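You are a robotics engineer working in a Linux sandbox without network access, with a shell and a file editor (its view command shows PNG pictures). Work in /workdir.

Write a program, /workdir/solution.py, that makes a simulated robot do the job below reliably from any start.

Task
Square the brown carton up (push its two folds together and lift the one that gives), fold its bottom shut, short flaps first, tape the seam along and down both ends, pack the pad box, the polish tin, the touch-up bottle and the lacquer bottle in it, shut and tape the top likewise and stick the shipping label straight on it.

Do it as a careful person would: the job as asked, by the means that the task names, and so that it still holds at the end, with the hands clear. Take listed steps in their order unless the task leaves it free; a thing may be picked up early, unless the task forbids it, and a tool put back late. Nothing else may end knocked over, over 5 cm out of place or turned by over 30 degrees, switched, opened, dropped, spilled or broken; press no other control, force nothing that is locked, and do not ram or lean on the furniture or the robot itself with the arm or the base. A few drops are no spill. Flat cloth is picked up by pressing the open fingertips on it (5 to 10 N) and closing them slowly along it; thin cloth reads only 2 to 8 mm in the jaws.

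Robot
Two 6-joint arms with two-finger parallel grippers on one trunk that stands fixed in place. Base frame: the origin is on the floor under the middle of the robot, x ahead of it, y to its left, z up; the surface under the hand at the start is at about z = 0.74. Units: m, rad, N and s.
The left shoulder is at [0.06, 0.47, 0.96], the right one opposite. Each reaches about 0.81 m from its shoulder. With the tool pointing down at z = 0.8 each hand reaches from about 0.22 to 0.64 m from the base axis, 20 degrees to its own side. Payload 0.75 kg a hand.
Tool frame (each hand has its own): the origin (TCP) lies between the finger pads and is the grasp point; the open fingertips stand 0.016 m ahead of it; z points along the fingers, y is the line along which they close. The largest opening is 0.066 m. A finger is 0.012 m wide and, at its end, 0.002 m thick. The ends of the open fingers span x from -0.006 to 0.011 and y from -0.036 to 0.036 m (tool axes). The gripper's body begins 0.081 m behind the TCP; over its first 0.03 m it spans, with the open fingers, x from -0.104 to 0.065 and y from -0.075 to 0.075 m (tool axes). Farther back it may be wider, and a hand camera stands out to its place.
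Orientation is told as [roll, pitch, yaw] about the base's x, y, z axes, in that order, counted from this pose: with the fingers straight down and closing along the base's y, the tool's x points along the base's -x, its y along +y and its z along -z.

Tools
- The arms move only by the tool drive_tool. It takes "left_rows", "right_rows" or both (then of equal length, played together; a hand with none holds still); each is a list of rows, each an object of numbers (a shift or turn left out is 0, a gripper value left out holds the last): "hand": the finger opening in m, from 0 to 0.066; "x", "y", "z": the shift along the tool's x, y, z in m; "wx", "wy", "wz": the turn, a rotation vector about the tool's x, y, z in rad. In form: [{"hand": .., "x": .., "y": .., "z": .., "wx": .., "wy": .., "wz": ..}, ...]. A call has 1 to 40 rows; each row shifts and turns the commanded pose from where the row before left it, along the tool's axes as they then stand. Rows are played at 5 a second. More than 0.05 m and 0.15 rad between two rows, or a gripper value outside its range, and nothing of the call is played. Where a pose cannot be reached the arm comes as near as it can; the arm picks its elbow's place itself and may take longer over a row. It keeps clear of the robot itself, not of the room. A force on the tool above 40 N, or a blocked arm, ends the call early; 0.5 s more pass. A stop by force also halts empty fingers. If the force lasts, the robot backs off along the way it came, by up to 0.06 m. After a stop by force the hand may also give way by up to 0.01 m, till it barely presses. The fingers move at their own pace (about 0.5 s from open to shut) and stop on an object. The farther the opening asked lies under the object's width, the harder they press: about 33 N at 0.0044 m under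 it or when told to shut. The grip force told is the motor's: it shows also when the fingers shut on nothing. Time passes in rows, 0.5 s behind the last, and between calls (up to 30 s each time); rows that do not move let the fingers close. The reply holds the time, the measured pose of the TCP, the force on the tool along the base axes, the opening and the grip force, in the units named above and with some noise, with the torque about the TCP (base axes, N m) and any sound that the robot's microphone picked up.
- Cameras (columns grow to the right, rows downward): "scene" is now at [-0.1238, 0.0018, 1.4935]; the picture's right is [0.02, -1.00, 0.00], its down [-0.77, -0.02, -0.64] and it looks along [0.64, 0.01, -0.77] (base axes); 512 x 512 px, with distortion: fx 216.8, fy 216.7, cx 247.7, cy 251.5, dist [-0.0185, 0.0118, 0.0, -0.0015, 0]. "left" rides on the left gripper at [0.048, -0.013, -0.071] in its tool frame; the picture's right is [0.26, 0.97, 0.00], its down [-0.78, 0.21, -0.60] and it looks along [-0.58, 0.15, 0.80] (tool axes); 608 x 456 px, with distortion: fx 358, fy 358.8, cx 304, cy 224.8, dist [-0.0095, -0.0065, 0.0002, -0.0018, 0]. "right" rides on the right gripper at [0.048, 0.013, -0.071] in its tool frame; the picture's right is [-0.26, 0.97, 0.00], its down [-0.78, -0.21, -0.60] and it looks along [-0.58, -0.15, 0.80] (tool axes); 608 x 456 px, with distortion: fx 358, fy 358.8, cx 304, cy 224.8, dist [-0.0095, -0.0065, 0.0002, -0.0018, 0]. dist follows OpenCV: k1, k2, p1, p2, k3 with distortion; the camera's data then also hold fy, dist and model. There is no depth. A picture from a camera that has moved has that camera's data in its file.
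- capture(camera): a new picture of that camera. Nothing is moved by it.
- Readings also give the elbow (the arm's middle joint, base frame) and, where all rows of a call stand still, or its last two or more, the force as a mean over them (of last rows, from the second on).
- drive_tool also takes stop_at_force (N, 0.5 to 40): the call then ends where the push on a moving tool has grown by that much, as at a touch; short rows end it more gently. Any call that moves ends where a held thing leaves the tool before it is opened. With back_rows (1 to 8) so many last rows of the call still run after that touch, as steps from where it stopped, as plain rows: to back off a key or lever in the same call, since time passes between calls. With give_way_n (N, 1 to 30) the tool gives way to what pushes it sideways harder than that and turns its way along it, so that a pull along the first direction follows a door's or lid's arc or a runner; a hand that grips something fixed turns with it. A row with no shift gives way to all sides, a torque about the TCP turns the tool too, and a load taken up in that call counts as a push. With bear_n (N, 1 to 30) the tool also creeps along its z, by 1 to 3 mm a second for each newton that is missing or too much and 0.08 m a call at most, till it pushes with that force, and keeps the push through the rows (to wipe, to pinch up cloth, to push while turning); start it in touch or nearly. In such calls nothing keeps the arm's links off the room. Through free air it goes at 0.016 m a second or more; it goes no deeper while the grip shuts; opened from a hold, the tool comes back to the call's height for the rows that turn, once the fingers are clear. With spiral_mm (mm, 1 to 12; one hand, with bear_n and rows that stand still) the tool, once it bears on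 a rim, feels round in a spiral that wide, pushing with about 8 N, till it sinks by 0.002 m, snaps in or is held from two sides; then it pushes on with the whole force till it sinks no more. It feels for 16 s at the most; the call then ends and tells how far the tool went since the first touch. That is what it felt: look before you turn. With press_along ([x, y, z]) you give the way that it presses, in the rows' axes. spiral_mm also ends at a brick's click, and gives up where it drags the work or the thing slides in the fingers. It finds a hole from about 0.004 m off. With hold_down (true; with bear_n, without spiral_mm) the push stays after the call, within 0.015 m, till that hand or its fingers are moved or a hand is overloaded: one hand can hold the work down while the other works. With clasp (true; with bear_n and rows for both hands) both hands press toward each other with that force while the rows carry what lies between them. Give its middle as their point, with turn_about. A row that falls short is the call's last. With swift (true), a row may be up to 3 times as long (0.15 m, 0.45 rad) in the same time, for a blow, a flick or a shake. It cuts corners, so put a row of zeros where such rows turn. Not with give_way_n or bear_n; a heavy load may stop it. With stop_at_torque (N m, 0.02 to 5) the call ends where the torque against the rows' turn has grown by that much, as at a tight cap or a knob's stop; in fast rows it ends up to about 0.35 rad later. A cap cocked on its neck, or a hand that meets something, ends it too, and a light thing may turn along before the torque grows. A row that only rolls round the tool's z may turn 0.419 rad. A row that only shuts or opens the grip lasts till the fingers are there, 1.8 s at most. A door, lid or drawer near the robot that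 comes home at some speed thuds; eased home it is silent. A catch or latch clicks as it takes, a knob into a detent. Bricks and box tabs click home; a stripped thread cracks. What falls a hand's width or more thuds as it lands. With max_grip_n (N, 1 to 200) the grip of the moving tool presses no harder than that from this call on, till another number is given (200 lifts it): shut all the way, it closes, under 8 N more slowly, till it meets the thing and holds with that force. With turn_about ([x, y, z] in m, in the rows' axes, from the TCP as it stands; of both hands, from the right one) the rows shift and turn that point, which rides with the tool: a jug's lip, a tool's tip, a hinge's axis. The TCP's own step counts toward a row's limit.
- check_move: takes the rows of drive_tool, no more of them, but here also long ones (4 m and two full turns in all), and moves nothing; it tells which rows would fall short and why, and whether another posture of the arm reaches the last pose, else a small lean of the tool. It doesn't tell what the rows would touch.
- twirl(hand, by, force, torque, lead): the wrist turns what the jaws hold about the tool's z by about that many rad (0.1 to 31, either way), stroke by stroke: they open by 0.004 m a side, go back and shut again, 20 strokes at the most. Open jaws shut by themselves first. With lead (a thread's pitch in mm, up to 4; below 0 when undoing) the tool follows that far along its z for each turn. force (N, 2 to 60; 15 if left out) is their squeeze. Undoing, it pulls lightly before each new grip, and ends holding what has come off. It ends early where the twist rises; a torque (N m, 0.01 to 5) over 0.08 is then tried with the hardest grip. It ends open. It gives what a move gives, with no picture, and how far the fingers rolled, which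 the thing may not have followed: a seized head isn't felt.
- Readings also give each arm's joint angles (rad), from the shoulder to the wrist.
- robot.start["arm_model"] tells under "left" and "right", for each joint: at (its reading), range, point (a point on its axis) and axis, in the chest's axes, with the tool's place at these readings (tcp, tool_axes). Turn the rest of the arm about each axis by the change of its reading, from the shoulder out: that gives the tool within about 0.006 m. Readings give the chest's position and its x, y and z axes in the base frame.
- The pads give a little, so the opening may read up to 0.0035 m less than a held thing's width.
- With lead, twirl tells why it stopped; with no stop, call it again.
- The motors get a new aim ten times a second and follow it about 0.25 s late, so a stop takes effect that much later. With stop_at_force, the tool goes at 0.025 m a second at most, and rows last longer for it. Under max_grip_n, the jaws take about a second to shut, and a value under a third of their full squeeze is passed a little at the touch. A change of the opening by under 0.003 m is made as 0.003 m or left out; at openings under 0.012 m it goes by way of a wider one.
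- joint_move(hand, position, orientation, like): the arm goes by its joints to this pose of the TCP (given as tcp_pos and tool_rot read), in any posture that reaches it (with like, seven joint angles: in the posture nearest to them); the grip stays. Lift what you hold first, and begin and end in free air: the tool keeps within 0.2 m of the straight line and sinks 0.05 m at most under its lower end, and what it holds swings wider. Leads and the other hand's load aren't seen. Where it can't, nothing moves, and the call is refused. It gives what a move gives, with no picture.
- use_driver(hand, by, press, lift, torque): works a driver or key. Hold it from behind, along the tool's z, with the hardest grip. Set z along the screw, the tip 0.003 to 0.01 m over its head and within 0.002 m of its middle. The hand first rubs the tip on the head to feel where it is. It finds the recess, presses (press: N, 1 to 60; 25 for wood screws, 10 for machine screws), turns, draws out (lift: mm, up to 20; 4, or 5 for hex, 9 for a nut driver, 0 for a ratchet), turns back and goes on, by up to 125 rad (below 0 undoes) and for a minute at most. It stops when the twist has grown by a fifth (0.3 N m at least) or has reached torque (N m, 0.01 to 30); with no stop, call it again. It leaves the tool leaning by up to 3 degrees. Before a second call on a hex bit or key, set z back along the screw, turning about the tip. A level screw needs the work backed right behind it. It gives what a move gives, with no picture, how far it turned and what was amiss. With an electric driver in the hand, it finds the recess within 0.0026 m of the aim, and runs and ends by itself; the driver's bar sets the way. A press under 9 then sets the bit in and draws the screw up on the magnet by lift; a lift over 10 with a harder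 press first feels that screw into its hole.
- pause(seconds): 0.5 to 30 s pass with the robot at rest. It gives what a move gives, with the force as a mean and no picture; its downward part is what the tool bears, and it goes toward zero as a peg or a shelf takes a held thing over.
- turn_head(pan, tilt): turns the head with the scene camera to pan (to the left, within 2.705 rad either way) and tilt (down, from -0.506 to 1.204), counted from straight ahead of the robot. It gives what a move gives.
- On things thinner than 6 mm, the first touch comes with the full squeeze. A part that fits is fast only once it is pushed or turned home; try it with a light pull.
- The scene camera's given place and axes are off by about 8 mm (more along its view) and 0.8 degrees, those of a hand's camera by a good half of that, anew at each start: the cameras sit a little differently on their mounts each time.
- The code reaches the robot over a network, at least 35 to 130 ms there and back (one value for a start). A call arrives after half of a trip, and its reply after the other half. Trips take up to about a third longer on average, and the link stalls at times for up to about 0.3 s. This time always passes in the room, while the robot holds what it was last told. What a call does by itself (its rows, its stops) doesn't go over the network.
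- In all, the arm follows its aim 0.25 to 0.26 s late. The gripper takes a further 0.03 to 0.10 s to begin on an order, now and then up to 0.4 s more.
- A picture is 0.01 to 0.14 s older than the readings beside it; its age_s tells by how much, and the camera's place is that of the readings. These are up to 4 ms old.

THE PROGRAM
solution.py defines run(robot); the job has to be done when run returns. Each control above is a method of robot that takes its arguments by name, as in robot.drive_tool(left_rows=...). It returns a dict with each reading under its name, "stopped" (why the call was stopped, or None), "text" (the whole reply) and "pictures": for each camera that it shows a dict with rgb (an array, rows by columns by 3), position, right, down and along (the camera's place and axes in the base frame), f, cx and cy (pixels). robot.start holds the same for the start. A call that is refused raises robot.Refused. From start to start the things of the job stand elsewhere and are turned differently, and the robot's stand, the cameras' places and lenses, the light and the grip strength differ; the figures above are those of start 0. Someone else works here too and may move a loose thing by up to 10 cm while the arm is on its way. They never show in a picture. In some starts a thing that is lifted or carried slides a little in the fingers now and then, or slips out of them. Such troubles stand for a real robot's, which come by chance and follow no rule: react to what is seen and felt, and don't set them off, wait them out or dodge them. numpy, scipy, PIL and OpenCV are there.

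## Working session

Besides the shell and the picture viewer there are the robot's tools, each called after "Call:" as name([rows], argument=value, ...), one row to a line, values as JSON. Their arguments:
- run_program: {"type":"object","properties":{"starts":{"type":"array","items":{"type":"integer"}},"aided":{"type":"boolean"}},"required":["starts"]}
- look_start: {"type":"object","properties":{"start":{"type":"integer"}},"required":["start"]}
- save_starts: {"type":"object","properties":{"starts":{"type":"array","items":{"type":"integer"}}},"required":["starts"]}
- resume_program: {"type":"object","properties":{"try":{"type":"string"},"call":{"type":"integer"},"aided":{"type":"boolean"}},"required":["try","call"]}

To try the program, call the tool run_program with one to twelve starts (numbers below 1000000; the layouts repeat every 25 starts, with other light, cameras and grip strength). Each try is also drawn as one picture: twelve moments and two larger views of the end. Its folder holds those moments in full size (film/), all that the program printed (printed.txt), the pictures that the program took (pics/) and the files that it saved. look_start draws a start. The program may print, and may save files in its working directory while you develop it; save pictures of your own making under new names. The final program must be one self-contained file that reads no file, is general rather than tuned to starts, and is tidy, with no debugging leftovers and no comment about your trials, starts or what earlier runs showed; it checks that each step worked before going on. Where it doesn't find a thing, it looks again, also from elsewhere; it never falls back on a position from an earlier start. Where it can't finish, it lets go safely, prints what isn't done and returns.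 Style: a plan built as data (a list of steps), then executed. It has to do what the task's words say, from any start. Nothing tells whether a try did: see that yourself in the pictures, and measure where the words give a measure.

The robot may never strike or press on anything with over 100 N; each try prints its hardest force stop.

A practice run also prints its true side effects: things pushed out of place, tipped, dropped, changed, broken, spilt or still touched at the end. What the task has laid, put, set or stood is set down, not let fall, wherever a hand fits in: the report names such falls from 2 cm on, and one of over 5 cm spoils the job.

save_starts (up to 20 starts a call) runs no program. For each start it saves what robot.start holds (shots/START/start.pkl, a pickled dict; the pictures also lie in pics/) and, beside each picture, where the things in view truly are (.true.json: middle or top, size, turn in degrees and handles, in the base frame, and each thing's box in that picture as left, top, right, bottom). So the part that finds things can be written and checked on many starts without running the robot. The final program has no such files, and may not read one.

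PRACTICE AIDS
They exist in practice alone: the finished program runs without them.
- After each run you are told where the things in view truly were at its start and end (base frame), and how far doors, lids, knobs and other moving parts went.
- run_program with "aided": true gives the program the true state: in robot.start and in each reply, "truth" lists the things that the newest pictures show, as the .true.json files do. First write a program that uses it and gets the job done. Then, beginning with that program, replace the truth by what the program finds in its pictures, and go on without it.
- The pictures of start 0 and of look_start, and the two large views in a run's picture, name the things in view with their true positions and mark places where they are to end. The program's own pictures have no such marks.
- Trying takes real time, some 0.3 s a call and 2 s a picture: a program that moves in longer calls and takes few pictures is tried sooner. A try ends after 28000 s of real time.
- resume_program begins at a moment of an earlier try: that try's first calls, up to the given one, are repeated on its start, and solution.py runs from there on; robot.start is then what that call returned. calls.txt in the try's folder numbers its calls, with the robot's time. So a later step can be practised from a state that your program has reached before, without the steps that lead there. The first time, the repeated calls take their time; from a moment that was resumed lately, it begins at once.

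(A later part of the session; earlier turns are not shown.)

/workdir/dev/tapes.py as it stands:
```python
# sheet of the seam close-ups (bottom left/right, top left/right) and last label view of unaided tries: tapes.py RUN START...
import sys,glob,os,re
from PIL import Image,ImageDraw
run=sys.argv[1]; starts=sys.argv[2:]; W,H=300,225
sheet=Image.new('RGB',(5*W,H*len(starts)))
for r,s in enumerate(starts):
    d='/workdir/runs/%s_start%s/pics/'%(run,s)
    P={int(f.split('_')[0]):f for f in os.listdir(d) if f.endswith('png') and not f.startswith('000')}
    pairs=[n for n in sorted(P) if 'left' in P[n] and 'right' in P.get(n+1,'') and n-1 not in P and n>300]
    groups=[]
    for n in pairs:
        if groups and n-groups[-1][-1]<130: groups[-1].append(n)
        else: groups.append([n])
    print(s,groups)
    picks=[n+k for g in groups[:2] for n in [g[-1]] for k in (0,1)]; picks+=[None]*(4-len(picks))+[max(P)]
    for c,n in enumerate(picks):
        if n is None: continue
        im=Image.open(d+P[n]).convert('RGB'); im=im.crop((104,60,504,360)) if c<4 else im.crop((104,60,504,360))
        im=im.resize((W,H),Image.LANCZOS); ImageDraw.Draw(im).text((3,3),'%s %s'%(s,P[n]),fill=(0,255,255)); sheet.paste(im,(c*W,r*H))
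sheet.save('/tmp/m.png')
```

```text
truly, at the start (base frame, m): pad box middle [0.331, -0.162, 0.754], turned 88.0 degrees; brown carton inside top [0.286, 0.135, 0.813], turned -61.0 degrees; polish tin middle [0.447, -0.301, 0.753], turned 80.0 degrees; touch-up bottle middle [0.513, -0.299, 0.777], turned 173.0 degrees; lacquer bottle middle [0.594, 0.05, 0.777], turned 121.0 degrees; shipping label middle [0.572, 0.223, 0.815], turned -82.0 degrees; brown carton left wall middle [0.31, 0.183, 0.748], turned to 2.0 degrees (shut 90.0, open 0.0); brown carton left bottom flap middle [0.238, 0.144, 0.748], turned to 0.0 degrees (shut 90.0, open 0.0); brown carton left top flap middle [0.383, 0.223, 0.748], turned to 0.0 degrees (shut 90.0, open 0.0); brown carton back bottom flap middle [0.317, -0.007, 0.751], turned to 0.0 degrees (shut 90.0, open 0.0); brown carton front bottom flap middle [0.249, 0.115, 0.742], turned to 0.0 degrees (shut 90.0, open 0.0); brown carton front top flap middle [0.401, 0.198, 0.742], turned to 0.0 degrees (shut 90.0, open 0.0); brown carton back wall middle [0.392, 0.034, 0.751], turned to 178.0 degrees (shut 90.0, open 0.0); brown carton back top flap middle [0.468, 0.076, 0.751], turned to 0.0 degrees (shut 90.0, open 0.0); red tape gun middle [0.412, 0.388, 0.769], turned 5.0 degrees; label feeder middle [0.609, 0.228, 0.777], turned -82.0 degrees
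truly, at the end (base frame, m): brown carton middle [0.446, -0.067, 0.792], turned -91.0 degrees; shipping label middle [0.397, -0.067, 0.845], turned 179.0 degrees; red tape gun middle [0.415, 0.386, 0.769], turned 4.0 degrees; brown carton right top flap middle [0.372, -0.134, 0.839], turned to 90.1 degrees (shut 90.0, open 0.0); brown carton right wall middle [0.372, -0.169, 0.792], turned to 88.6 degrees (shut 90.0, open 0.0); brown carton back top flap middle [0.338, -0.068, 0.843], turned to 90.2 degrees (shut 90.0, open 0.0); brown carton front top flap middle [0.41, -0.067, 0.843], turned to 90.3 degrees (shut 90.0, open 0.0); brown carton back wall middle [0.302, -0.068, 0.792], turned to 91.4 degrees (shut 90.0, open 0.0)
truly, parts that move: brown carton left wall turns from 90 (shut) to 0 (open) degrees: 2 at the start, 2 to 135 on the way, 88.6 at the end; brown carton left bottom flap turns from 90 (shut) to 0 (open) degrees: 0 at the start, 0 to 149.3 on the way, 89.7 at the end; brown carton left top flap turns from 90 (shut) to 0 (open) degrees: 0 at the start, 0 to 148.9 on the way, 90.3 at the end; brown carton back bottom flap turns from 90 (shut) to 0 (open) degrees: 0 at the start, -48 to 90.4 on the way, 90 at the end; brown carton front bottom flap turns from 90 (shut) to 0 (open) degrees: 0 at the start, -51 to 90.4 on the way, 90 at the end; brown carton front top flap turns from 90 (shut) to 0 (open) degrees: 0 at the start, -83.2 to 90.4 on the way, 90.3 at the end; brown carton back wall turns from 90 (shut) to 0 (open) degrees: 178 at the start, 45 to 178 on the way, 91.4 at the end; brown carton back top flap turns from 90 (shut) to 0 (open) degrees: 0 at the start, -86.1 to 90.3 on the way, 90.2 at the end
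The carton is packed, taped and labelled.

start 122: the program ran to its end; ended at 1656 s after 862 calls; force stops 0; side effects: none; picture: runs/097_start122/film.png
truly, at the start (base frame, m): brown carton middle [0.363, 0.045, 0.742], turned -90.0 degrees; pad box middle [0.514, -0.321, 0.754], turned 171.0 degrees; brown carton inside top [0.318, 0.045, 0.813], turned -90.0 degrees; polish tin middle [0.651, -0.152, 0.753], turned -68.0 degrees; touch-up bottle middle [0.423, -0.222, 0.777], turned -90.0 degrees; lacquer bottle middle [0.536, -0.017, 0.777], turned 153.0 degrees; shipping label middle [0.576, 0.14, 0.815], turned -90.0 degrees; red tape gun middle [0.407, 0.284, 0.769], turned 2.0 degrees; brown carton left wall middle [0.363, 0.075, 0.748], turned to 2.0 degrees (shut 90.0, open 0.0); brown carton left top flap middle [0.445, 0.075, 0.748], turned to 0.0 degrees (shut 90.0, open 0.0); brown carton left bottom flap middle [0.281, 0.075, 0.748], turned to 0.0 degrees (shut 90.0, open 0.0); brown carton front top flap middle [0.449, 0.045, 0.742], turned to 0.0 degrees (shut 90.0, open 0.0); brown carton front bottom flap middle [0.277, 0.045, 0.742], turned to 0.0 degrees (shut 90.0, open 0.0); brown carton back wall middle [0.363, -0.095, 0.751], turned to 178.0 degrees (shut 90.0, open 0.0); label feeder middle [0.614, 0.14, 0.777], turned -90.0 degrees; brown carton back bottom flap middle [0.277, -0.095, 0.751], turned to 0.0 degrees (shut 90.0, open 0.0)
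truly, at the end (base frame, m): brown carton middle [0.435, -0.119, 0.792], turned -91.0 degrees; shipping label middle [0.381, -0.122, 0.845], turned 179.0 degrees; brown carton right top flap middle [0.361, -0.186, 0.839], turned to 90.0 degrees (shut 90.0, open 0.0); brown carton right wall middle [0.361, -0.222, 0.792], turned to 87.9 degrees (shut 90.0, open 0.0); red tape gun middle [0.415, 0.281, 0.769], turned 1.0 degrees; brown carton back top flap middle [0.327, -0.122, 0.843], turned to 90.2 degrees (shut 90.0, open 0.0); brown carton front top flap middle [0.4, -0.118, 0.843], turned to 90.3 degrees (shut 90.0, open 0.0); brown carton back wall middle [0.292, -0.121, 0.792], turned to 92.1 degrees (shut 90.0, open 0.0); brown carton left top flap middle [0.366, -0.054, 0.839], turned to 90.0 degrees (shut 90.0, open 0.0)
truly, parts that move: brown carton left wall turns from 90 (shut) to 0 (open) degrees: 2 at the start, 2 to 135 on the way, 87.9 at the end; brown carton left top flap turns from 90 (shut) to 0 (open) degrees: 0 at the start, 0 to 148 on the way, 90 at the end; brown carton left bottom flap turns from 90 (shut) to 0 (open) degrees: 0 at the start, 0 to 148.4 on the way, 89.7 at the end; brown carton front top flap turns from 90 (shut) to 0 (open) degrees: 0 at the start, -79 to 90.4 on the way, 90.3 at the end; brown carton front bottom flap turns from 90 (shut) to 0 (open) degrees: 0 at the start, -46.6 to 90.3 on the way, 90 at the end; brown carton back wall turns from 90 (shut) to 0 (open) degrees: 178 at the start, 45 to 178 on the way, 92.1 at the end; brown carton back bottom flap turns from 90 (shut) to 0 (open) degrees: 0 at the start, -48.2 to 90.4 on the way, 90 at the end; brown carton back top flap turns from 90 (shut) to 0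 (open) degrees: 0 at the start, -78.3 to 90.3 on the way, 90.2 at the end
The carton is packed, taped and labelled.

start 123: the program ran to its end; ended at 1682 s after 880 calls; force stops 0; side effects: none; picture: runs/097_start123/film.png
truly, at the start (base frame, m): pad box middle [0.547, -0.221, 0.754], turned 161.0 degrees; brown carton inside top [0.318, 0.145, 0.813], turned -90.0 degrees; polish tin middle [0.553, 0.079, 0.753], turned 136.0 degrees; touch-up bottle middle [0.422, -0.2, 0.777], turned 52.0 degrees; lacquer bottle middle [0.517, -0.046, 0.777], turned -15.0 degrees; shipping label middle [0.576, 0.24, 0.815], turned -90.0 degrees; brown carton left wall middle [0.363, 0.175, 0.748], turned to 2.0 degrees (shut 90.0, open 0.0); brown carton left bottom flap middle [0.281, 0.175, 0.748], turned to 0.0 degrees (shut 90.0, open 0.0); brown carton left top flap middle [0.445, 0.175, 0.748], turned to 0.0 degrees (shut 90.0, open 0.0); brown carton front bottom flap middle [0.277, 0.145, 0.742], turned to 0.0 degrees (shut 90.0, open 0.0); red tape gun middle [0.407, 0.384, 0.769], turned 2.0 degrees; brown carton front top flap middle [0.449, 0.145, 0.742], turned to 0.0 degrees (shut 90.0, open 0.0); brown carton back bottom flap middle [0.277, 0.005, 0.751], turned to 0.0 degrees (shut 90.0, open 0.0); brown carton back wall middle [0.363, 0.005, 0.751], turned to 178.0 degrees (shut 90.0, open 0.0); label feeder middle [0.614, 0.24, 0.777], turned -90.0 degrees; brown carton back top flap middle [0.449, 0.005, 0.751], turned to 0.0 degrees (shut 90.0, open 0.0)
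truly, at the end (base frame, m): brown carton middle [0.434, -0.076, 0.792], turned -94.0 degrees; shipping label middle [0.387, -0.074, 0.845], turned 177.0 degrees; red tape gun middle [0.414, 0.384, 0.769], turned 2.0 degrees; brown carton right top flap middle [0.357, -0.139, 0.839], turned to 90.3 degrees (shut 90.0, open 0.0); brown carton right wall middle [0.356, -0.175, 0.792], turned to 87.7 degrees (shut 90.0, open 0.0); brown carton back top flap middle [0.326, -0.074, 0.843], turned to 90.2 degrees (shut 90.0, open 0.0); brown carton front top flap middle [0.399, -0.073, 0.843], turned to 90.3 degrees (shut 90.0, open 0.0); brown carton back wall middle [0.291, -0.071, 0.792], turned to 92.3 degrees (shut 90.0, open 0.0)
truly, parts that move: brown carton left wall turns from 90 (shut) to 0 (open) degrees: 2 at the start, 2 to 134.7 on the way, 87.7 at the end; brown carton left bottom flap turns from 90 (shut) to 0 (open) degrees: 0 at the start, 0 to 148.3 on the way, 89.7 at the end; brown carton left top flap turns from 90 (shut) to 0 (open) degrees: 0 at the start, 0 to 149 on the way, 90.3 at the end; brown carton front bottom flap turns from 90 (shut) to 0 (open) degrees: 0 at the start, -46.7 to 90.3 on the way, 90 at the end; brown carton front top flap turns from 90 (shut) to 0 (open) degrees: 0 at the start, -80.1 to 90.4 on the way, 90.3 at the end; brown carton back bottom flap turns from 90 (shut) to 0 (open) degrees: 0 at the start, -57.9 to 90.4 on the way, 90 at the end; brown carton back wall turns from 90 (shut) to 0 (open) degrees: 178 at the start, 45.3 to 178 on the way, 92.3 at the end; brown carton back top flap turns from 90 (shut) to 0 (open) degrees: 0 at the start, -86.3 to 90.3 on the way, 90.2 at the end
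The carton is packed, taped and labelled.
```

```bash
cd /workdir
cat src/e_box.py; sed -n '440,531p' runs/097_start114/calls.txt | awk '{printf "%s:%s:%s ", $1, $2, substr($4,1,5)}'; ls runs/097_start114/pics | grep png | sort -n | tail -40 | tr '\n' ' '
```

```text
# ---------------------------------------------------------------- the standing carton
# Its frame lies in the middle of its upper rim, with x along the seam.

BOTTOM_SITE = Site(level(0.345, 0.015, TABLE, 41), (0.15, 0, 0.12, 0.04), 0.015)        # to fold and tape its bottom
TURNING_SITE = Site(level(0.36, -0.04, TABLE, 90), (0.245, -0.05, 0.03, 0.068), 0.08)   # to turn it over
TOP_SITE = Site(level(0.35, 0.003, TABLE, 42), (0.16, 0, 0.075, 0.045), 0.04)           # to pack, fold and tape its top
LABEL_SITE = Site(level(0.37, -0.07, TABLE, 90), (0.14, -0.1, 0.075, 0.1), 0.08)        # to label it
CLASP = 5                               # the force that it is lifted with
SLIGHT_FLARE, WIDE_FLARE = -28, -45     # the long flaps' angles that let a hand in to the short flaps, and to the floor


def note_standing(job):
    flare = max(0, *(-FLAP * sin(angle) for angle in job.flaps[1::2]))
    top = max(CARD, *(FLAP * cos(angle) for angle in job.flaps))
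    x, y = LENGTH / 2 + CARD, WIDTH / 2 + CARD + flare
    job.body.things['carton'] = [block(job.carton, (-x, x), (-y, y), (TABLE - job.carton.p[2], top))]


def look_at_standing(job):
    def shape_for(opened, *flaps):
        return carton_shape(opened, flaps, job.lower)

    stages = ((0, 0), (0, -45), (90, -45), (90, 0), (90, 45), (90, 90))
    guesses = [(job.opened, *job.flaps)] + [(90, *stage, *stage) for stage in stages]
    job.opened, *flaps = look_at_carton(job, shape_for, guesses, (6, 15, 20, 15, 20))
    job.flaps = vec(*flaps)
    note_standing(job)


def look(job):
    (look_at_standing if job.stands else look_at_lying)(job)


def cage_pose(leans, play):
    """The open fingers either side of one of two opposite corners."""
    def pose(side, x, y, z, yaw, lift, gap):
        box, sign = level(x, y, z, yaw), -INWARD[side]
        on_end = box.at(sign * (LENGTH / 2 + CARD + play), sign * (WIDTH / 2 + CARD - 0.028), lift - 0.0185)
        on_side = box.at(sign * (LENGTH / 2 + CARD - 0.046), sign * (WIDTH / 2 + CARD + 0.0025), lift - 0.0185)
        inward, opening = np.cross(UP, unit(on_side - on_end)), norm(on_side - on_end)
        return fingertips_at((on_end + on_side) / 2 - inward * gap, leaning(inward, leans[side]), TIP_BACK, opening)
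    return pose


def cage_lean(arm, keys):
    """The lean with which an arm goes best through these keys: with a bent wrist, and clear of the deck."""
    def merit(lean):
        track, least = arm.best_track(ways_through(arm.side, cage_pose({arm.side: lean}, 0), keys))
        if not track:
            return -math.inf
        gaps = [gaps_to_blocks(arm.balls(q), FIXTURES[1:2])[0] for q in track[::4]]
        return min(least, 0.15) + 15 * min(*gaps, 0.005) + 0.5 * min(*(abs(q[4]) for q in track), STRAIGHT)
    return max((35, 30, 40, 25, 45, 20), key=merit)


def slide_box(job, site, distance, angle):
    """Slides and turns the standing carton to a place, caged between the hands by two corners."""
    goal = place_at(job, site)
    for _ in range(3):
        start = job.carton
        if is_near(start, goal, distance, angle):
            return
        here, beyond = (*start.p, start.yaw), np.clip(goal.yaw - start.yaw, -4, 3.5)        # it lags in the cage
        there = (*goal.p[:2], start.p[2], goal.yaw + beyond)
        after = (*there[:3], goal.yaw)
        keys = [(*here, 0.03, 0.05), (*here, 0, 0.02), (*here, 0, 0), (*there, 0, 0),
                (*after, 0, 0), (*after, 0, 0.02), (*after, 0.03, 0.05)]
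        play = 0 if job.lower else 0.0025       # with both ends open it must not be squeezed
        pose = cage_pose({side: cage_lean(arm, keys) for side, arm in job.body.arms.items()}, play)
        approach_carton(job, pose, keys)
        job.body.sweep(SIDES, pose, keys, step=0.009)
        job.carton = level(*after)
        note_standing(job)
        look_at_standing(job)
    require(is_near(job.carton, goal, 2 * distance, 2 * angle), 'the carton does not come along')


def clasp_way(side, x, y, z, yaw, roll, gap, force):
    """The open fingertips flat on one end wall; at roll 0 the hand's bulky side is up."""
    axis = heading(yaw)
    inward, across = INWARD[side] * axis, turn_about(axis, roll) @ -UP
    tilt = np.interp(roll, (5, 185), (8, -8))
    R = axes_from(inward * cos(tilt) + across * sin(tilt), across)
    point = vec(x, y, z) - inward * (LENGTH / 2 + CARD + gap + 0.006 * abs(sin(tilt)))
    return fingertips_at(point, R, opening=WIDE, force=inward * force)


def clasping_keys(place, height):
    """From beside the carton till it hangs between the hands; `place` is their middle, its yaw and their roll."""
    x, y, z, yaw, roll = place
    return [(x, y, z + 0.03, yaw, roll, 0.035, 0), (*place, 0.013, 0), (*place, 0.004, 0), (*place, 0, 0),
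            (*place, 0, CLASP / 2), (*place, 0, CLASP), (x, y, height, yaw, roll, 0, CLASP)]


def roll_box(job, start, end, height):
    """Clasps the carton by its end walls, lifts it and rolls it over."""
    lift, lower = clasping_keys(start, height), clasping_keys(end, height)[::-1]
    approach_carton(job, clasp_way, lift, lower)
    job.body.sweep(SIDES, clasp_way, lift)
    job.body.sweep(SIDES, clasp_way, [lift[-1], lower[0]], step=0.011)


def set_box_down(job, end, height):
    """Lowers the clasped carton. Where it has slid or rolled between the fingers, the hands make up for that."""
    def slipped(across, up, angle, back=0.0):
        hands = axis * Frame(ZERO, turn_about((1, 0, 0), back))
        return placed(hands * Frame(vec(0, across, up), turn_about((1, 0, 0), angle)), shape)

    def rolling(back):
        return [(x, y, height, yaw, roll + angle, 0, CLASP) for angle in (0, back)]

    def can_roll(back):
        keys = rolling(1.1 * back) + clasping_keys((x, y, z, yaw, roll + 1.1 * back), height)[::-1]
        return all(arm.trace(ways_through(side, clasp_way, keys), arm.q) for side, arm in job.body.arms.items())

    x, y, z, yaw, roll = end
    axis, views = level(x, y, height, yaw), [job.eyes.snap(camera) for camera in ('scene', *SIDES)]
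    shape = placed(level(x, y, z, yaw).inverse * job.carton, carton_shape(job.opened, job.flaps, job.lower))
    slip = max((fit(views, lambda v: (slipped(*v), frames_of(views)), (0, 0, angle), (0.01, 0.01, 10),
                    (0.025, 0.015, 0.008, 0.004)) for angle in (0, -20, 20)), key=lambda result: result.support)
    if slip.support > 0.55 and norm(slip.values * (1, 1, 0.001)) > 0.01:
        back = next(filter(can_roll, np.linspace(-slip.values[2], 0, 6)), 0)
        job.body.sweep(SIDES, clasp_way, rolling(back))
        end = x, y, height + TABLE + 0.001 - corners_of(slipped(*slip.values, back))[:, 2].min(), yaw, roll + back
    note_standing(job)
    job.body.sweep(SIDES, clasp_way, clasping_keys(end, height)[::-1], step=0.007)


def turn_box_over(job):
    """Rolls the carton from its top flaps onto its taped bottom."""
    slide_box(job, TURNING_SITE, 0.015, 6)
    x, y, _ = place_at(job, TURNING_SITE).p
    end = x, y, 0.8115, 90, 5
    roll_box(job, (*job.carton.p[:2], 0.843, job.carton.yaw, 185), end, 0.882)
    job.carton = level(x, y, TABLE + HEIGHT + 0.0015, 90)
    job.opened, job.flaps, job.lower = 180 - job.opened, vec(0, 0, 0, 0), 90
    set_box_down(job, end, 0.882)


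def is_turned(job):
    look(job)
    return job.lower == 90


def flap_way(hinge, out, R, opening, angle, radius, gap, push, face=1):
    """The fingertips on a flap that is folded in by `angle`: on its outer face (1) or its inner (-1)."""
    along = UP * cos(angle) - out * sin(angle)
    normal = face * (out * cos(angle) + UP * sin(angle))
    point = hinge + along * radius + normal * (CARD * (face > 0) + gap + 0.006 * abs(normal @ R[:, 0]))
    return fingertips_at(point, R, opening=opening, force=-normal * push)


def short_flap_pose(box, across):
    """A hand `across` the flap grips it with its outer finger's pad; one along the flap fits into the carton."""
    def pose(side, angle, radius, gap, push):
        out, opening = -INWARD[side] * box.R[:, 0], 0.03 * across
        R = leaning(out, -np.interp(angle, (70, 110), (20, 12)) - 15 * across) @ yawed(90 * across)
        way = flap_way(box.p + out * LENGTH / 2 - UP * CARD, out, R, opening, angle, radius, gap, push)
        return way._replace(p=way.p - np.sign(R[:, 1] @ out) * R[:, 1] * opening / 2)
    return pose


def long_flap_pose(box, face=1):
    def pose(side, angle, radius, gap, push):
        out = -INWARD[side] * box.R[:, 1]
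        lean = np.interp(angle, (-50, 0, 25), (8, 20, 45)) if face > 0 else np.interp(angle, (-75, -45), (25, 38))
        return flap_way(box.p + out * WIDTH / 2, out, leaning(-out, lean), WIDE, angle, radius, gap, push, face)
    return pose


def bend_flaps(job, pose, near, bend, seconds, away):
    """Both hands come near a pair of flaps, bend them, hold them so and leave them."""
    body = job.body
    bend, away = near[-1:] + bend, bend[-1:] + away
    approach_carton(job, pose, near, bend, away)
    body.sweep(SIDES, pose, near)
    body.settle(*SIDES)
    body.sweep(SIDES, pose, bend, step=0.004)
    body.wait(seconds)
    body.sweep(SIDES, pose, away, step=0.006)


def flare_long_flaps(job, site, flare):
    """Bends both long flaps outward, so that they spring back to about `flare` and a hand fits between them.

    The sides of the slanted fingers wedge the flaps' edges apart, which keeps the light carton in the middle.
    """
    def key(angle):
        radii, gaps, pushes = (0.038, 0.048, 0.055), (0, 0, 0.006), (5.5, 3, 1)
        return angle, *(np.interp(angle, (-77, -48, 0), values) for values in (radii, gaps, pushes))

    slide_box(job, site, *((0.015, 6) if job.flaps[1::2].min() < -15 else (0.008, 3.5)))
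    start = max(job.flaps[1::2].max(), 0)
    bend_flaps(job, long_flap_pose(job.carton, face=-1), near=[(start, 0.1, 0.02, 0), (start, 0.055, 0.02, 0)],
               bend=[(start, 0.055, 0.008, 0), *map(key, np.linspace(-15, 1.7 * flare, 5))], seconds=6,
               away=[(flare, 0.048, 0, 0), (flare + 15, 0.055, 0.015, 0), (flare + 15, 0.09, 0.025, 0)])
    job.flaps[1::2] = flare
    note_standing(job)


def are_long_flaps_out(job, flare):
    look(job)
    return job.flaps[1::2].max() < 0.6 * flare


def fold_short_flaps(job, site):
    """Folds both short flaps down, then far in, and holds them so that they spring back to about level.

    The first push is made with the pads, as the open carton would buckle between slippery fingers.
    """
    slide_box(job, site, 0.015, 6)
    if job.flaps[::2].min() < 25:
        bend_flaps(job, short_flap_pose(job.carton, across=True), near=[(0, 0.09, 0.02, 0), (0, 0.06, 0.008, 0)],
                   bend=[(5, 0.06, 0, 0), (45, 0.058, 0, 2), (90, 0.055, 0, 3)], seconds=5,
                   away=[(60, 0.056, 0, 0), (30, 0.058, 0.004, 0), (20, 0.07, 0.025, 0)])
        job.flaps[::2] = 48
        look(job)
    start = np.clip(job.flaps[::2].min(), 0, 70)
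    bend_flaps(job, short_flap_pose(job.carton, across=False), near=[(start, 0.06, 0.04, 0), (start, 0.053, 0.01, 0)],
               bend=[(start, 0.053, 0, 0), (90, 0.05, 0, 2.5), (149, 0.047, 0, 6)], seconds=30,
               away=[(120, 0.047, 0.002, 1), (80, 0.047, 0.004, 0), (60, 0.047, 0.02, 0), (30, 0.06, 0.04, 0)])
    job.flaps[::2] = 90


def are_short_flaps_down(job):
    look(job)
    return job.flaps[::2].min() > 70


def fold_long_flaps(job, site):
    """Folds both long flaps down; they spring back half way.

    While they lean outward, upright fingers push their edges: a push on their faces would lift the carton.
    """
    if job.attempt and job.flaps[1::2].max() < 25:      # the short flaps may be in their way
        for action in (partial(flare_long_flaps, flare=SLIGHT_FLARE), fold_short_flaps):
            action(job, site)
            look(job)
    slide_box(job, site, 0.015, 6)
    start = job.flaps[1::2].min()
    near = ([(start, 0.095, 0.02, 0), (start - 15, 0.075, 0.01, 0), (start + 10, 0.045, 0, 2)] if start < 0
            else [(start, 0.06, 0.04, 0), (start, 0.045, 0.012, 0), (start, 0.045, 0, 0)])
    bend = [key for key in ((-35, 0.045, 0, 2), (0, 0.043, 0, 5), (30, 0.045, 0, 7), (90, 0.045, 0, 7))
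            if key[0] > near[2][0]]
    bend_flaps(job, long_flap_pose(job.carton), near[:2], near[2:] + bend, seconds=8,
               away=[(45, 0.045, 0, 0), (30, 0.045, 0, 0), (30, 0.06, 0.03, 0)])
    job.flaps[1::2] = 50


def are_long_flaps_down(job):
    look(job)
    return job.flaps[1::2].min() > 35


440:818.2:captu 441:821.7:drive 442:822.5:drive 443:823.5:drive 444:825.7:drive 445:830.7:drive 446:833.7:drive 447:836.7:drive 448:839.5:drive 449:840.2:drive 450:845.6:drive 451:848.4:drive 452:851.2:drive 453:853.8:drive 454:859.2:drive 455:863.0:drive 456:864.2:drive 457:866.0:drive 458:873.2:drive 459:877.5:drive 460:878.4:joint 461:884.0:drive 462:886.1:drive 463:886.9:joint 464:887.7:joint 465:889.0:drive 466:890.4:drive 467:893.2:drive 468:894.4:pause 469:894.5:captu 470:894.6:captu 471:894.9:captu 472:897.1:drive 473:898.3:pause 474:898.4:captu 475:898.5:captu 476:901.3:drive 477:902.5:pause 478:902.5:captu 479:902.6:captu 480:902.7:captu 481:910.9:drive 482:913.9:drive 483:915.1:pause 484:915.1:captu 485:915.2:captu 486:915.3:captu 487:921.8:drive 488:922.6:joint 489:923.4:joint 490:924.7:drive 491:926.1:drive 492:931.4:drive 493:932.6:pause 494:932.7:captu 495:932.8:captu 496:932.9:captu 497:938.1:drive 498:938.9:joint 499:939.7:joint 500:941.1:drive 501:942.5:drive 502:943.3:drive 503:944.9:drive 504:949.5:drive 505:950.6:pause 506:950.7:captu 507:950.8:captu 508:950.9:captu 509:956.7:drive 510:957.5:joint 511:958.3:joint 512:959.7:drive 513:961.1:drive 514:967.9:drive 515:969.0:pause 516:969.1:captu 517:969.2:captu 518:969.3:captu 519:975.0:drive 520:975.8:joint 521:976.6:joint 522:978.0:drive 523:979.4:drive 524:980.2:drive 525:981.7:drive 526:984.4:drive 527:985.5:pause 528:985.6:captu 529:985.7:captu 530:985.8:captu 531:989.6:drive 409_right.png 421_scene.png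 422_left.png 423_right.png 426_scene.png 427_left.png 428_right.png 439_scene.png 440_left.png 441_right.png 445_left.png 448_left.png 451_left.png 461_left.png 466_scene.png 467_left.png 480_left.png 511_scene.png 512_left.png 513_right.png 516_left.png 517_right.png 520_scene.png 521_left.png 522_right.png 526_scene.png 527_left.png 528_right.png 536_scene.png 537_left.png 538_right.png 548_scene.png 549_left.png 550_right.png 558_scene.png 559_left.png 560_right.png 570_scene.png 571_left.png 572_right.png 
```

View /workdir/runs/097_start114/film.png

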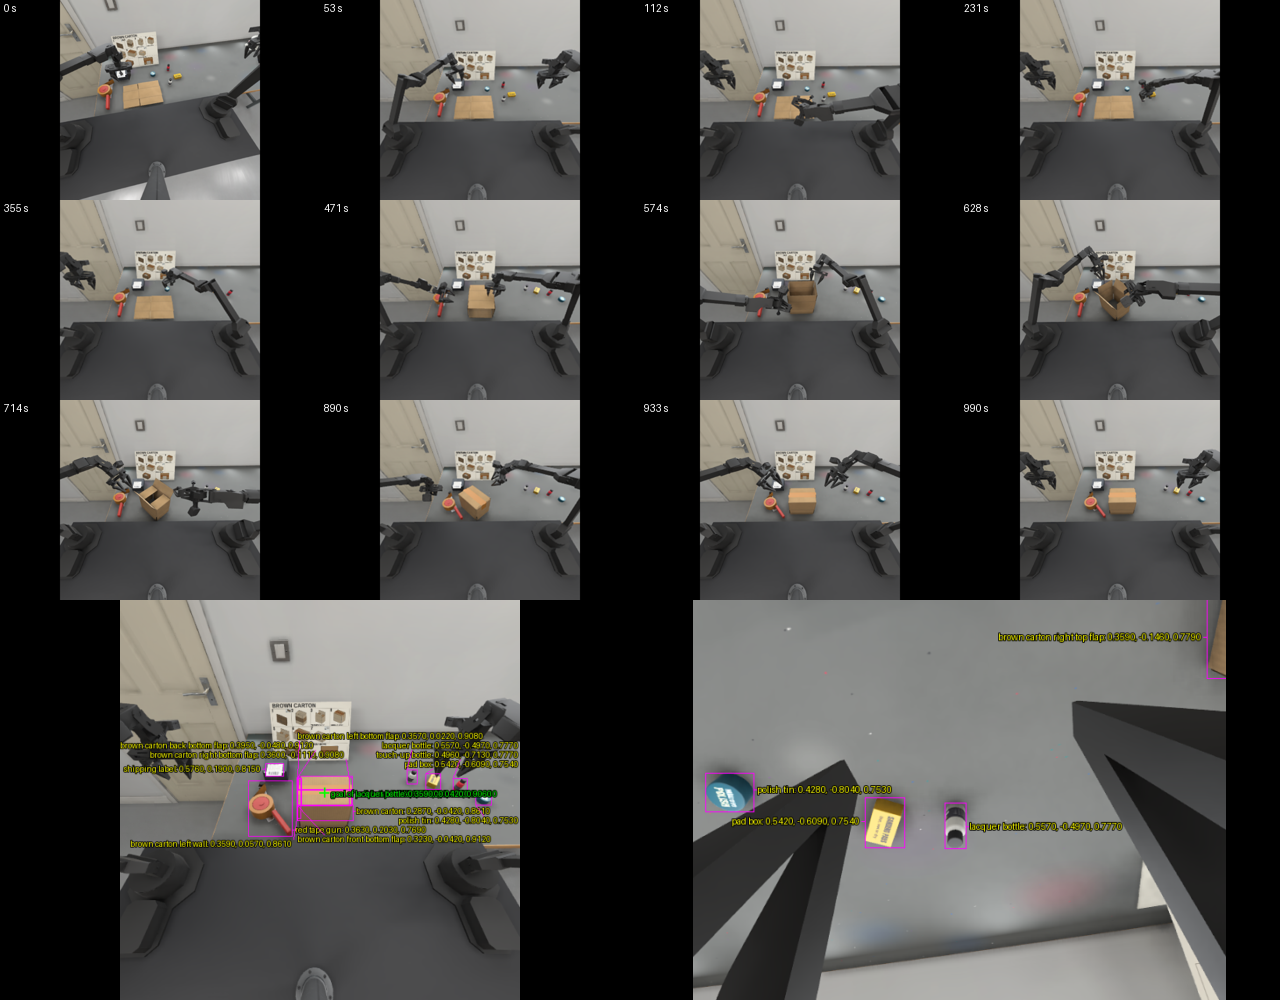

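```bash
cd /workdir && ls && wc -l src/*.py && cat dev/exp.py && cat mk.sh && cat src/i_plan.py
```

```text
__pycache__
build.sh
dev
mk.sh
pics
runs
shots
solution.py
src
src_068
src_077
src_078
src_081
src_084
src_085
src_086
src_087
src_089
src_092
src_097
start0
   288 src/a_base.py
   338 src/b_drive.py
   369 src/c_see.py
   387 src/c_things.py
   186 src/d_flat.py
   254 src/e_box.py
   248 src/f_tape.py
   297 src/g_goods.py
   123 src/h_label.py
   123 src/i_plan.py
  2613 total
TRIES = 1
UNTIL = 'set the goods aside'
RESUME = (93, 206, 125)
def aside(job):
    job.body.reply = job.body.robot.start
    for a in job.body.arms.values(): a.restart(job.body.reply)
    job.note(PAD_BOX, level(.54, -.45, TABLE, 0)); find(job, PAD_BOX)
    for _ in range(5):
        if not is_parked(job, PAD_BOX): move_toward_parking(job, [PAD_BOX])
PLAN[2] = PLAN[2]._replace(action=aside)
_shove = shove
def shove(job, good, side, ways):
    log('   SHOVE', good.name, side, mm(ways[0].p), mm(ways[-1].p), 'lean %d' % np.degrees(np.arccos(-ways[0].R[2, 2]))); _shove(job, good, side, ways)
#!/bin/sh
cd /workdir
if [ "$1" = final ]; then cat src/*.py > solution.py; else cat src/*.py dev/hook.py dev/exp.py > solution.py; fi
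python -m py_compile solution.py && echo built
# ---------------------------------------------------------------- the plan

# A step's action is tried till its check finds the work done.
Step = namedtuple('Step', 'text action check tries', defaults=(4,))


def spreading(end, site, flare):
    return Step(f"spread the {end}'s long flaps", partial(flare_long_flaps, site=site, flare=flare),
                partial(are_long_flaps_out, flare=flare))


def shutting(end, site):
    return [Step(f"fold the {end}'s short flaps", partial(fold_short_flaps, site=site), are_short_flaps_down),
            Step(f"fold the {end}'s long flaps", partial(fold_long_flaps, site=site), are_long_flaps_down),
            Step(f'tape the {end}', partial(tape_seam, site=site), is_taped)]


def packing(good, berth):
    return Step(f'pack the {good.name}', partial(pack, good=good, berth=berth), partial(is_packed, good=good))


def clear_hands(job):
    job.body.rest(*SIDES)


def are_hands_clear(job):
    return all(job.body.tool(side).p[2] > TABLE + 0.25 for side in SIDES)


PLAN = [
    Step('find the carton and calibrate on it', calibrate, is_calibrated),
    Step('find the other things', survey, has_surveyed),
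    Step('set the goods aside', set_goods_aside, are_goods_aside, tries=8),
    Step('square the carton up', square_carton, is_square, tries=9),
    Step('stand it up', stand_carton_up, is_standing),
    spreading('bottom', BOTTOM_SITE, SLIGHT_FLARE),
    *shutting('bottom', BOTTOM_SITE),
    Step('turn it over', turn_box_over, is_turned),
    spreading('top', TOP_SITE, WIDE_FLARE),
    packing(PAD_BOX, Berth(0.038, 0, 0.0075, 0, [(20, -0.02), (17, -0.023), (23, -0.018)])),
    packing(TIN, Berth(-0.036, 0, 0.0075, 0, [(-5,), (0,)])),
    packing(TOUCH_UP, Berth(-0.004, 0.043, 0.005, 90, [(15,), (10,)])),
    packing(LACQUER, Berth(-0.004, -0.043, 0.005, -90, [(5,), (10,)])),
    *shutting('top', TOP_SITE),
    Step('stick the label on', stick_label, is_labelled),
    Step('put the tape gun back', return_gun, is_gun_back),
    Step('take the hands away', clear_hands, are_hands_clear),
]


def way_out(job, side):
    """The way that takes a hand back along its fingers, or the tape gun's roller up and off the carton's end."""
    tool = job.body.tool(side)
    back = -0.03 * tool.R[:, 2]
    if side in job.held and job.held[side][0] is GUN:
        along = job.carton.local(tool.place(job.body.arms[side].load.point))[0]
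        back = job.carton.R[:, 0] * np.sign(along) * 0.025 * (abs(along) > LENGTH / 2 - 0.015)
    return Way(tool.p + back + UP * 0.02, tool.R)


def let_go(job):
    """Takes both hands off whatever they touch, and puts down a good or the gun."""
    body = job.body
    body.anchor()
    for side in SIDES:
        if side not in job.held:
            if body.opening(side) > 0.008:
                body.grip(side, min(WIDE, body.opening(side) + 0.012), max_grip_n=200)
        elif job.held[side][0] is not LABEL:
            body.grip(side, 0.0)
            if body.opening(side) < 0.008:
                forget_held(job, side)
    touching = [side for side, arm in body.arms.items() if body.room(side, arm.q)[:-1].min() < 0.02]
    if touching:
        body.glide({side: Way(*body.tool(side)) for side in touching})
        body.glide({side: way_out(job, side) for side in touching}, step=0.008)
    for side, (thing, _) in list(job.held.items()):
        if thing is GUN:
            body.rest('right')
            put_gun_back(job)
        elif thing is not LABEL:
            set_good(job, side, job.places[thing.name], 0.06)


def give_up(job):
    if 'left' in job.held and job.held['left'][0] is LABEL:
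        put_label_back(job)
    clear_hands(job)


def guarded(job, text, function):
    """The function's result; or None, with the hands made free, where it meets with trouble."""
    try:
        return function(job)
    except Failure as trouble:
        print(f'Trying to {text}: {trouble}.')
    for _ in range(3):
        try:
            let_go(job)
            break
        except Failure as trouble:
            print(f'Letting go: {trouble}.')
    return None


def carry_out(job, step):
    for job.attempt in range(step.tries):
        guarded(job, step.text, step.action)
        verdicts = (guarded(job, step.text, step.check) for _ in range(3))
        done = next((verdict for verdict in verdicts if verdict is not None), None)
        if done or done is None:
            return done
    return False


def run(robot):
    job = Job(robot)
    for number, step in enumerate(PLAN):
        if not carry_out(job, step):
            guarded(job, 'take the hands away', give_up)
            print('Not done:', '; '.join(later.text for later in PLAN[number:]))
            return
    print('The carton is packed, taped and labelled.')
```

```bash
cd /workdir && cat src/f_tape.py
```

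```text
# ---------------------------------------------------------------- taping

def gun_grasp(x, y, z, pitch):
    return Frame(vec(x, y, z), rot_y(-math.radians(pitch)) @ HAND_DOWN @ yawed(180))


GUN_GRASP = gun_grasp(-0.187, 0.0316, -0.003, 10)       # the tool as it takes the lying gun
GUN_HANGING = gun_grasp(-0.193, 0.033, -0.007, 52)      # and once the gun has swung down to its stop
GUN_SWING = vec(0, 1, 0, 1, 0, 1)                       # the turns and shifts that the fingers leave it
GUN_BALLS = np.array([(x, y, z, 0.018) for x, y in ((0, 0), (-0.012, 0.018), (-0.035, 0.03)) for z in (-0.014, 0.014)]
                     + [(-0.105 + 0.027 * cos(a), 0.06 + 0.027 * sin(a), 0, 0.034) for a in range(0, 360, 60)]
                     + [(x, 0.0316, 0, 0.02) for x in np.linspace(-0.17, -0.283, 5)])


def gun_load(grasp):
    balls = np.c_[grasp.local(GUN_BALLS[:, :3]), GUN_BALLS[:, 3]]
    return Load(balls, 0.35, grasp.local((-0.11, 0.04, 0)), grasp.local(ZERO), reach=0.574)


def measure_grasp(job, heed=1):
    """Sees how the gun sits in the left hand, and takes over the turns and shifts that it is to `heed`.

    Returns whether the gun was seen.
    """
    body, (_, grasp) = job.body, job.held['left']
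    view, tool = job.eyes.snap('left'), body.tool('left')
    result = fit([view], lambda change: (placed(tool * nudged(grasp, change).inverse, GUN.shape), [view.frame]),
                 np.zeros(6), (0.02, 0.1, 0.02, 0.006, 0.0015, 0.006), (0.02, 0.012, 0.006, 0.003, 0.002))
    if result.support > 0.4:
        grasp = nudged(grasp, result.values * heed)
        job.held['left'], body.arms['left'].load = (GUN, grasp), gun_load(grasp)
    return result.support > 0.4


class Roller:
    """Steers the gun's roller over the carton."""

    def __init__(self, job, key):
        self.job, self.body, self.box = job, job.body, job.carton
        self.key = vec(*key)    # where it was last sent
        self.stray = ZERO       # how far the soft arm lets it stray sideways for each newton of its push
        self.aside = 0.0        # how far beside the seam it is steered

    def pose(self, _, along, height, pitch, push_along, push_up):
        """The roller at `along` and `height` from the middle of the lid, the handle raised by `pitch`."""
        seam = self.box.R[:, 0]
        x, y = -seam * cos(pitch) - UP * sin(pitch), -seam * sin(pitch) + UP * cos(pitch)
        force = seam * push_along + UP * push_up
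        place = self.box.at(along, self.aside, CARD + height) - self.stray * norm(force)
        return Way(*(Frame(place, np.c_[x, y, np.cross(x, y)]) * self.job.held['left'][1]), force=force)

    def roll(self, keys, step=0.005):
        """Goes on through these keys; returns where along the seam it has got to."""
        arm = self.body.arms['left']
        self.body.sweep(['left'], self.pose, [self.key, *keys], step)
        self.key, place, push = vec(*keys[-1]), self.body.tool('left').place(arm.load.point), norm(arm.force)
        off = place - Frame(*arm.way[:2]).place(arm.load.point)
        self.stray = ZERO
        if push > 3:
            self.stray = np.clip(off - arm.force * (off @ arm.force) / push ** 2, -0.012, 0.012) / push
        along, _, height = self.box.local(place)
        require(height > CARD + self.key[1] - 0.013, 'the roller has slipped off the lid')
        return along

    def realign(self, aside):
        """Eases the roller off the card, where it can move sideways, and sees whether the gun has swung."""
        push = self.key[3:]
        self.roll([np.r_[self.key[:2] - 0.004 * unit(push), self.key[2], 0, 0]])
        measure_grasp(self.job, GUN_SWING)
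        self.aside = aside
        self.roll([self.key])

    def press(self, keys):
        """Rolls from key to key; a stretch where no tape is heard to come off is done again, harder and aside."""
        for last in keys:
            first = self.key
            self.roll([last])
            for aside, gain in ((None, 1.15), (0.0, 1.15), (-0.007, 1.2), (0.007, 1.25)):
                if 'rip' not in self.body.sounds:
                    if aside is not None:
                        self.realign(aside)
                    harder = vec(1, 1, 1, gain, gain)
                    self.roll([last * harder])
                    self.roll([first * harder, last * harder])
            self.key, self.aside = vec(*last), self.aside if 'rip' in self.body.sounds else 0.0
            self.body.sounds.clear()


def hold_pose(box):
    """The right hand's open fingertips on the lid, one on each long flap."""
    def pose(_, along, across, height, push):
        R = leaning(heading(box.yaw + np.interp(height, (0, 0.045), (52, 40))), 40)
        return fingertips_at(box.at(along, across, CARD + height), R, TIP_FRONT, WIDE, -UP * push)
    return pose


TAIL = 0.043
GUN_OVER = [(0.135, 0.09, 58, 0, 0), (-0.138, 0.09, 72, 0, 0), (-0.138, 0.03, 86, 0, 0), (-0.138, -0.03, 92, 0, 0)]
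GUN_NEAR = [GUN_OVER[-1], (-0.13, -TAIL, 92, 0, 0)]
GUN_TO_WALL = [(-0.118, -TAIL, 92, 0, 0)]
GUN_UP_WALL = [(-0.115, -TAIL, 92, 6.1, 0), (-0.115, -0.012, 92, 6.1, 1)]
GUN_OFF_WALL = [(-0.115, -0.004, 92, 0, 1)]
GUN_ONTO_LID = [(-0.117, 0.018, 92, 0, 1), (-0.076, 0.018, 92, 1, 0), (-0.076, 0.012, 92, 0, -7),
                (-0.076, 0.012, 92, 0, -14)]
GUN_TO_EDGE = [(along, 0.012, 92, 0, -14) for along in (-0.081, -0.088, -0.089, -0.091)]
GUN_ALONG = [(along, 0.012, np.interp(along, (-0.069, 0, 0.085), (88, 64, 39)),
              0, np.interp(along, (-0.04, 0.085), (-14, -9))) for along in np.linspace(-0.066, 0.085, 7)]
GUN_OFF_LID = [(0.1, 0.012, 35, 1, -6), (0.112, 0.01, 35, 2, 0), (0.121, 0.005, 35, 1, 0), (0.121, -0.011, 35, 0, -1)]
GUN_DOWN_WALL = [(0.115, -0.011, 35, -6.5, -1), (0.115, -TAIL + 0.003, 35, -6.5, -1)]
GUN_CUT = [(0.115, -TAIL, 58, -5, 0), (0.115, -TAIL, 58, 0, 0), (0.135, -TAIL, 58, 0, 0), (0.135, 0.03, 58, 0, 0)]
HOLD_FAR = [(0.065, 0, 0.07, 0), (0.065, 0, 0.04, 0), (0.065, 0, 0, 20)]
HOLD_SHUT = [*HOLD_FAR[:2], (0.065, 0, 0, 0), HOLD_FAR[-1]]     # flaps that a first strip holds do not push back
HOLD_ASIDE = [HOLD_FAR[-1], (0.065, 0, 0, 0), (0.065, -0.01, 0.02, 0), (-0.03, -0.16, 0.05, 0)]
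HOLD_NEAR = [HOLD_ASIDE[-1], (-0.05, 0, 0.04, 0), (-0.05, 0, 0.005, 0), (-0.05, 0, 0, 0), (-0.05, 0, 0, 15)]
HOLD_AWAY = [HOLD_NEAR[-1], (-0.05, 0, 0, 0), (-0.05, 0, 0.03, 0), HOLD_ASIDE[-1]]
GUN_KEYS = GUN_OVER + GUN_NEAR + GUN_UP_WALL + GUN_ONTO_LID + GUN_ALONG + GUN_OFF_LID + GUN_CUT
HOLD_KEYS = HOLD_FAR + HOLD_ASIDE + HOLD_NEAR + HOLD_AWAY


def handle_way(job, place):
    """The way that takes the gun where it lies; a little askew where the wrist cannot roll so far."""
    def merit(way):
        return min(0.08, job.body.arms['left'].best_track([raised(way, height) for height in (0, 0.08, 0.26)])[1])

    grasp = place * GUN_GRASP
    return max((Way(*grasp.moved(ZERO, skew)) for skew in (0, 3, -3, 6, -6, 9, -9, 12, -12)), key=merit)


def take_gun(job):
    """Takes the gun by its handle, gently at first so that it swings down to its stop as it is lifted."""
    body = job.body
    way = handle_way(job, find(job, GUN))._replace(opening=0.05)
    body.travel({'left': [raised(way, 0.08), way, raised(way, 0.26)]})
    confirm(job, GUN, 'left')
    body.glide({'left': raised(way, 0.03)})
    body.settle('left')
    body.glide({'left': way}, step=0.008)
    body.grip('left', 0.0, max_grip_n=12)
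    body.wait(1)
    require(0.012 < body.opening('left') < 0.03, 'the fingers missed the tape gun')
    del body.things[GUN.name]
    job.gun_home = job.gun_home or job.places[GUN.name]
    job.held['left'] = GUN, GUN_HANGING
    body.shift('left', UP * 0.16, step=0.008)
    body.wait(1)
    body.grip('left', 0.0, max_grip_n=200)
    body.arms['left'].load, body.arms['left'].opening = gun_load(GUN_HANGING), 0.02
    body.shift('left', UP * 0.04)
    require(measure_grasp(job), 'the tape gun has not come along')


def put_gun_back(job):
    """Lowers the gun onto its place, where it swings back to level between the loosened fingers."""
    body, place = job.body, job.gun_home
    way = handle_way(job, place)
    body.travel({'left': [raised(way, 0.22), way]}, step=0.025)
    body.glide({'left': raised(way, 0.145)}, step=0.015)
    body.arms['left'].load = EMPTY
    body.grip('left', 0.0, max_grip_n=12)
    body.glide({'left': raised(way, 0.002)}, step=0.008)
    body.grip('left', 0.05, max_grip_n=200)
    del job.held['left']
    job.gun_home = None
    job.note(GUN, place)
    body.shift('left', UP * 0.08, step=0.015)


def is_shut(job):
    return job.flaps[1::2].min() > 70


def lay_tape(job):
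    """One strip: up the near end wall, along the seam and down the far one, while the right hand holds the lid."""
    body, hold, roller = job.body, hold_pose(job.carton), Roller(job, GUN_OVER[0])
    body.approach(['left'], roller.pose, GUN_KEYS)
    roller.roll(GUN_OVER, step=0.025)
    confirm_carton(job)
    require(measure_grasp(job), 'the tape gun has slipped')
    roller.roll(GUN_NEAR, step=0.008)
    body.settle('left')
    body.approach(['right'], hold, HOLD_KEYS)
    body.sweep(['right'], hold, HOLD_SHUT if is_shut(job) else HOLD_FAR, step=0.005)
    roller.roll(GUN_TO_WALL)
    body.sounds.clear()
    roller.press(GUN_UP_WALL)
    roller.roll(GUN_OFF_WALL)
    roller.roll(GUN_ONTO_LID[:1])
    measure_grasp(job, GUN_SWING)
    roller.roll(GUN_ONTO_LID[1:])
    for key in GUN_TO_EDGE:
        if roller.roll([key]) < -0.085:
            break
    roller.press(GUN_ALONG[:1])
    body.sweep(['right'], hold, HOLD_ASIDE, step=0.015)
    roller.press(GUN_ALONG[1:])
    body.sweep(['right'], hold, HOLD_NEAR, step=0.012)
    roller.roll(GUN_OFF_LID)
    roller.press(GUN_DOWN_WALL)
    roller.roll(GUN_CUT, step=0.006)
    body.sweep(['right'], hold, HOLD_AWAY, step=0.015)


def tape_seam(job, site):
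    slide_box(job, site, 0.012, 5)
    job.body.rest('right')
    take_gun(job)
    lay_tape(job)
    job.flaps[1::2] = 90
    note_standing(job)
    put_gun_back(job)


def shows_tape(view, box, spot, normal):
    """Whether a spot of the carton has a deeper colour than the card either side of it."""
    points = box.place([vec(*spot) + (0, across, 0) for across in (-0.012, 0.012, -0.045, 0.045)])
    columns, rows = np.clip(view.project(points), 0, np.subtract(view.size, 1)).astype(int).T
    depths = np.where(view.hidden[rows, columns], math.nan, view.saturation[rows, columns])
    return unit(view.frame.p - points[0]) @ normal > 0.2 and depths[:2].sum() > 1.22 * depths[2:].sum()


def is_taped(job):
    look(job)
    box, seam, eyes = job.carton, job.carton.R[:, 0], job.eyes
    if not is_shut(job):
        return False
    spots = [((along, 0, CARD), UP) for along in np.linspace(-0.085, 0.085, 5)]
    spots += [((end * (LENGTH / 2 + CARD), 0, -0.025), end * seam) for end in (-1, 1)]
    for slant in (0.6, 0.9, 0.4):
        eyes.go({side: eyes.near_stance(side, box.at(-INWARD[side] * 0.07, 0, 0),
                                        INWARD[side] * (seam * slant + (0, 0.4, 0)) - UP, 0.28) for side in SIDES})
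        views = [eyes.snap(side) for side in SIDES]
        spots = [spot for spot in spots if not any(shows_tape(view, box, *spot) for view in views)]
        if not spots:
            return True
    return False


def return_gun(job):
    """Needed only where the gun has slipped from the hand."""
    if job.gun_home:
        take_gun(job)
        put_gun_back(job)


def is_gun_back(job):
    return job.gun_home is None
```

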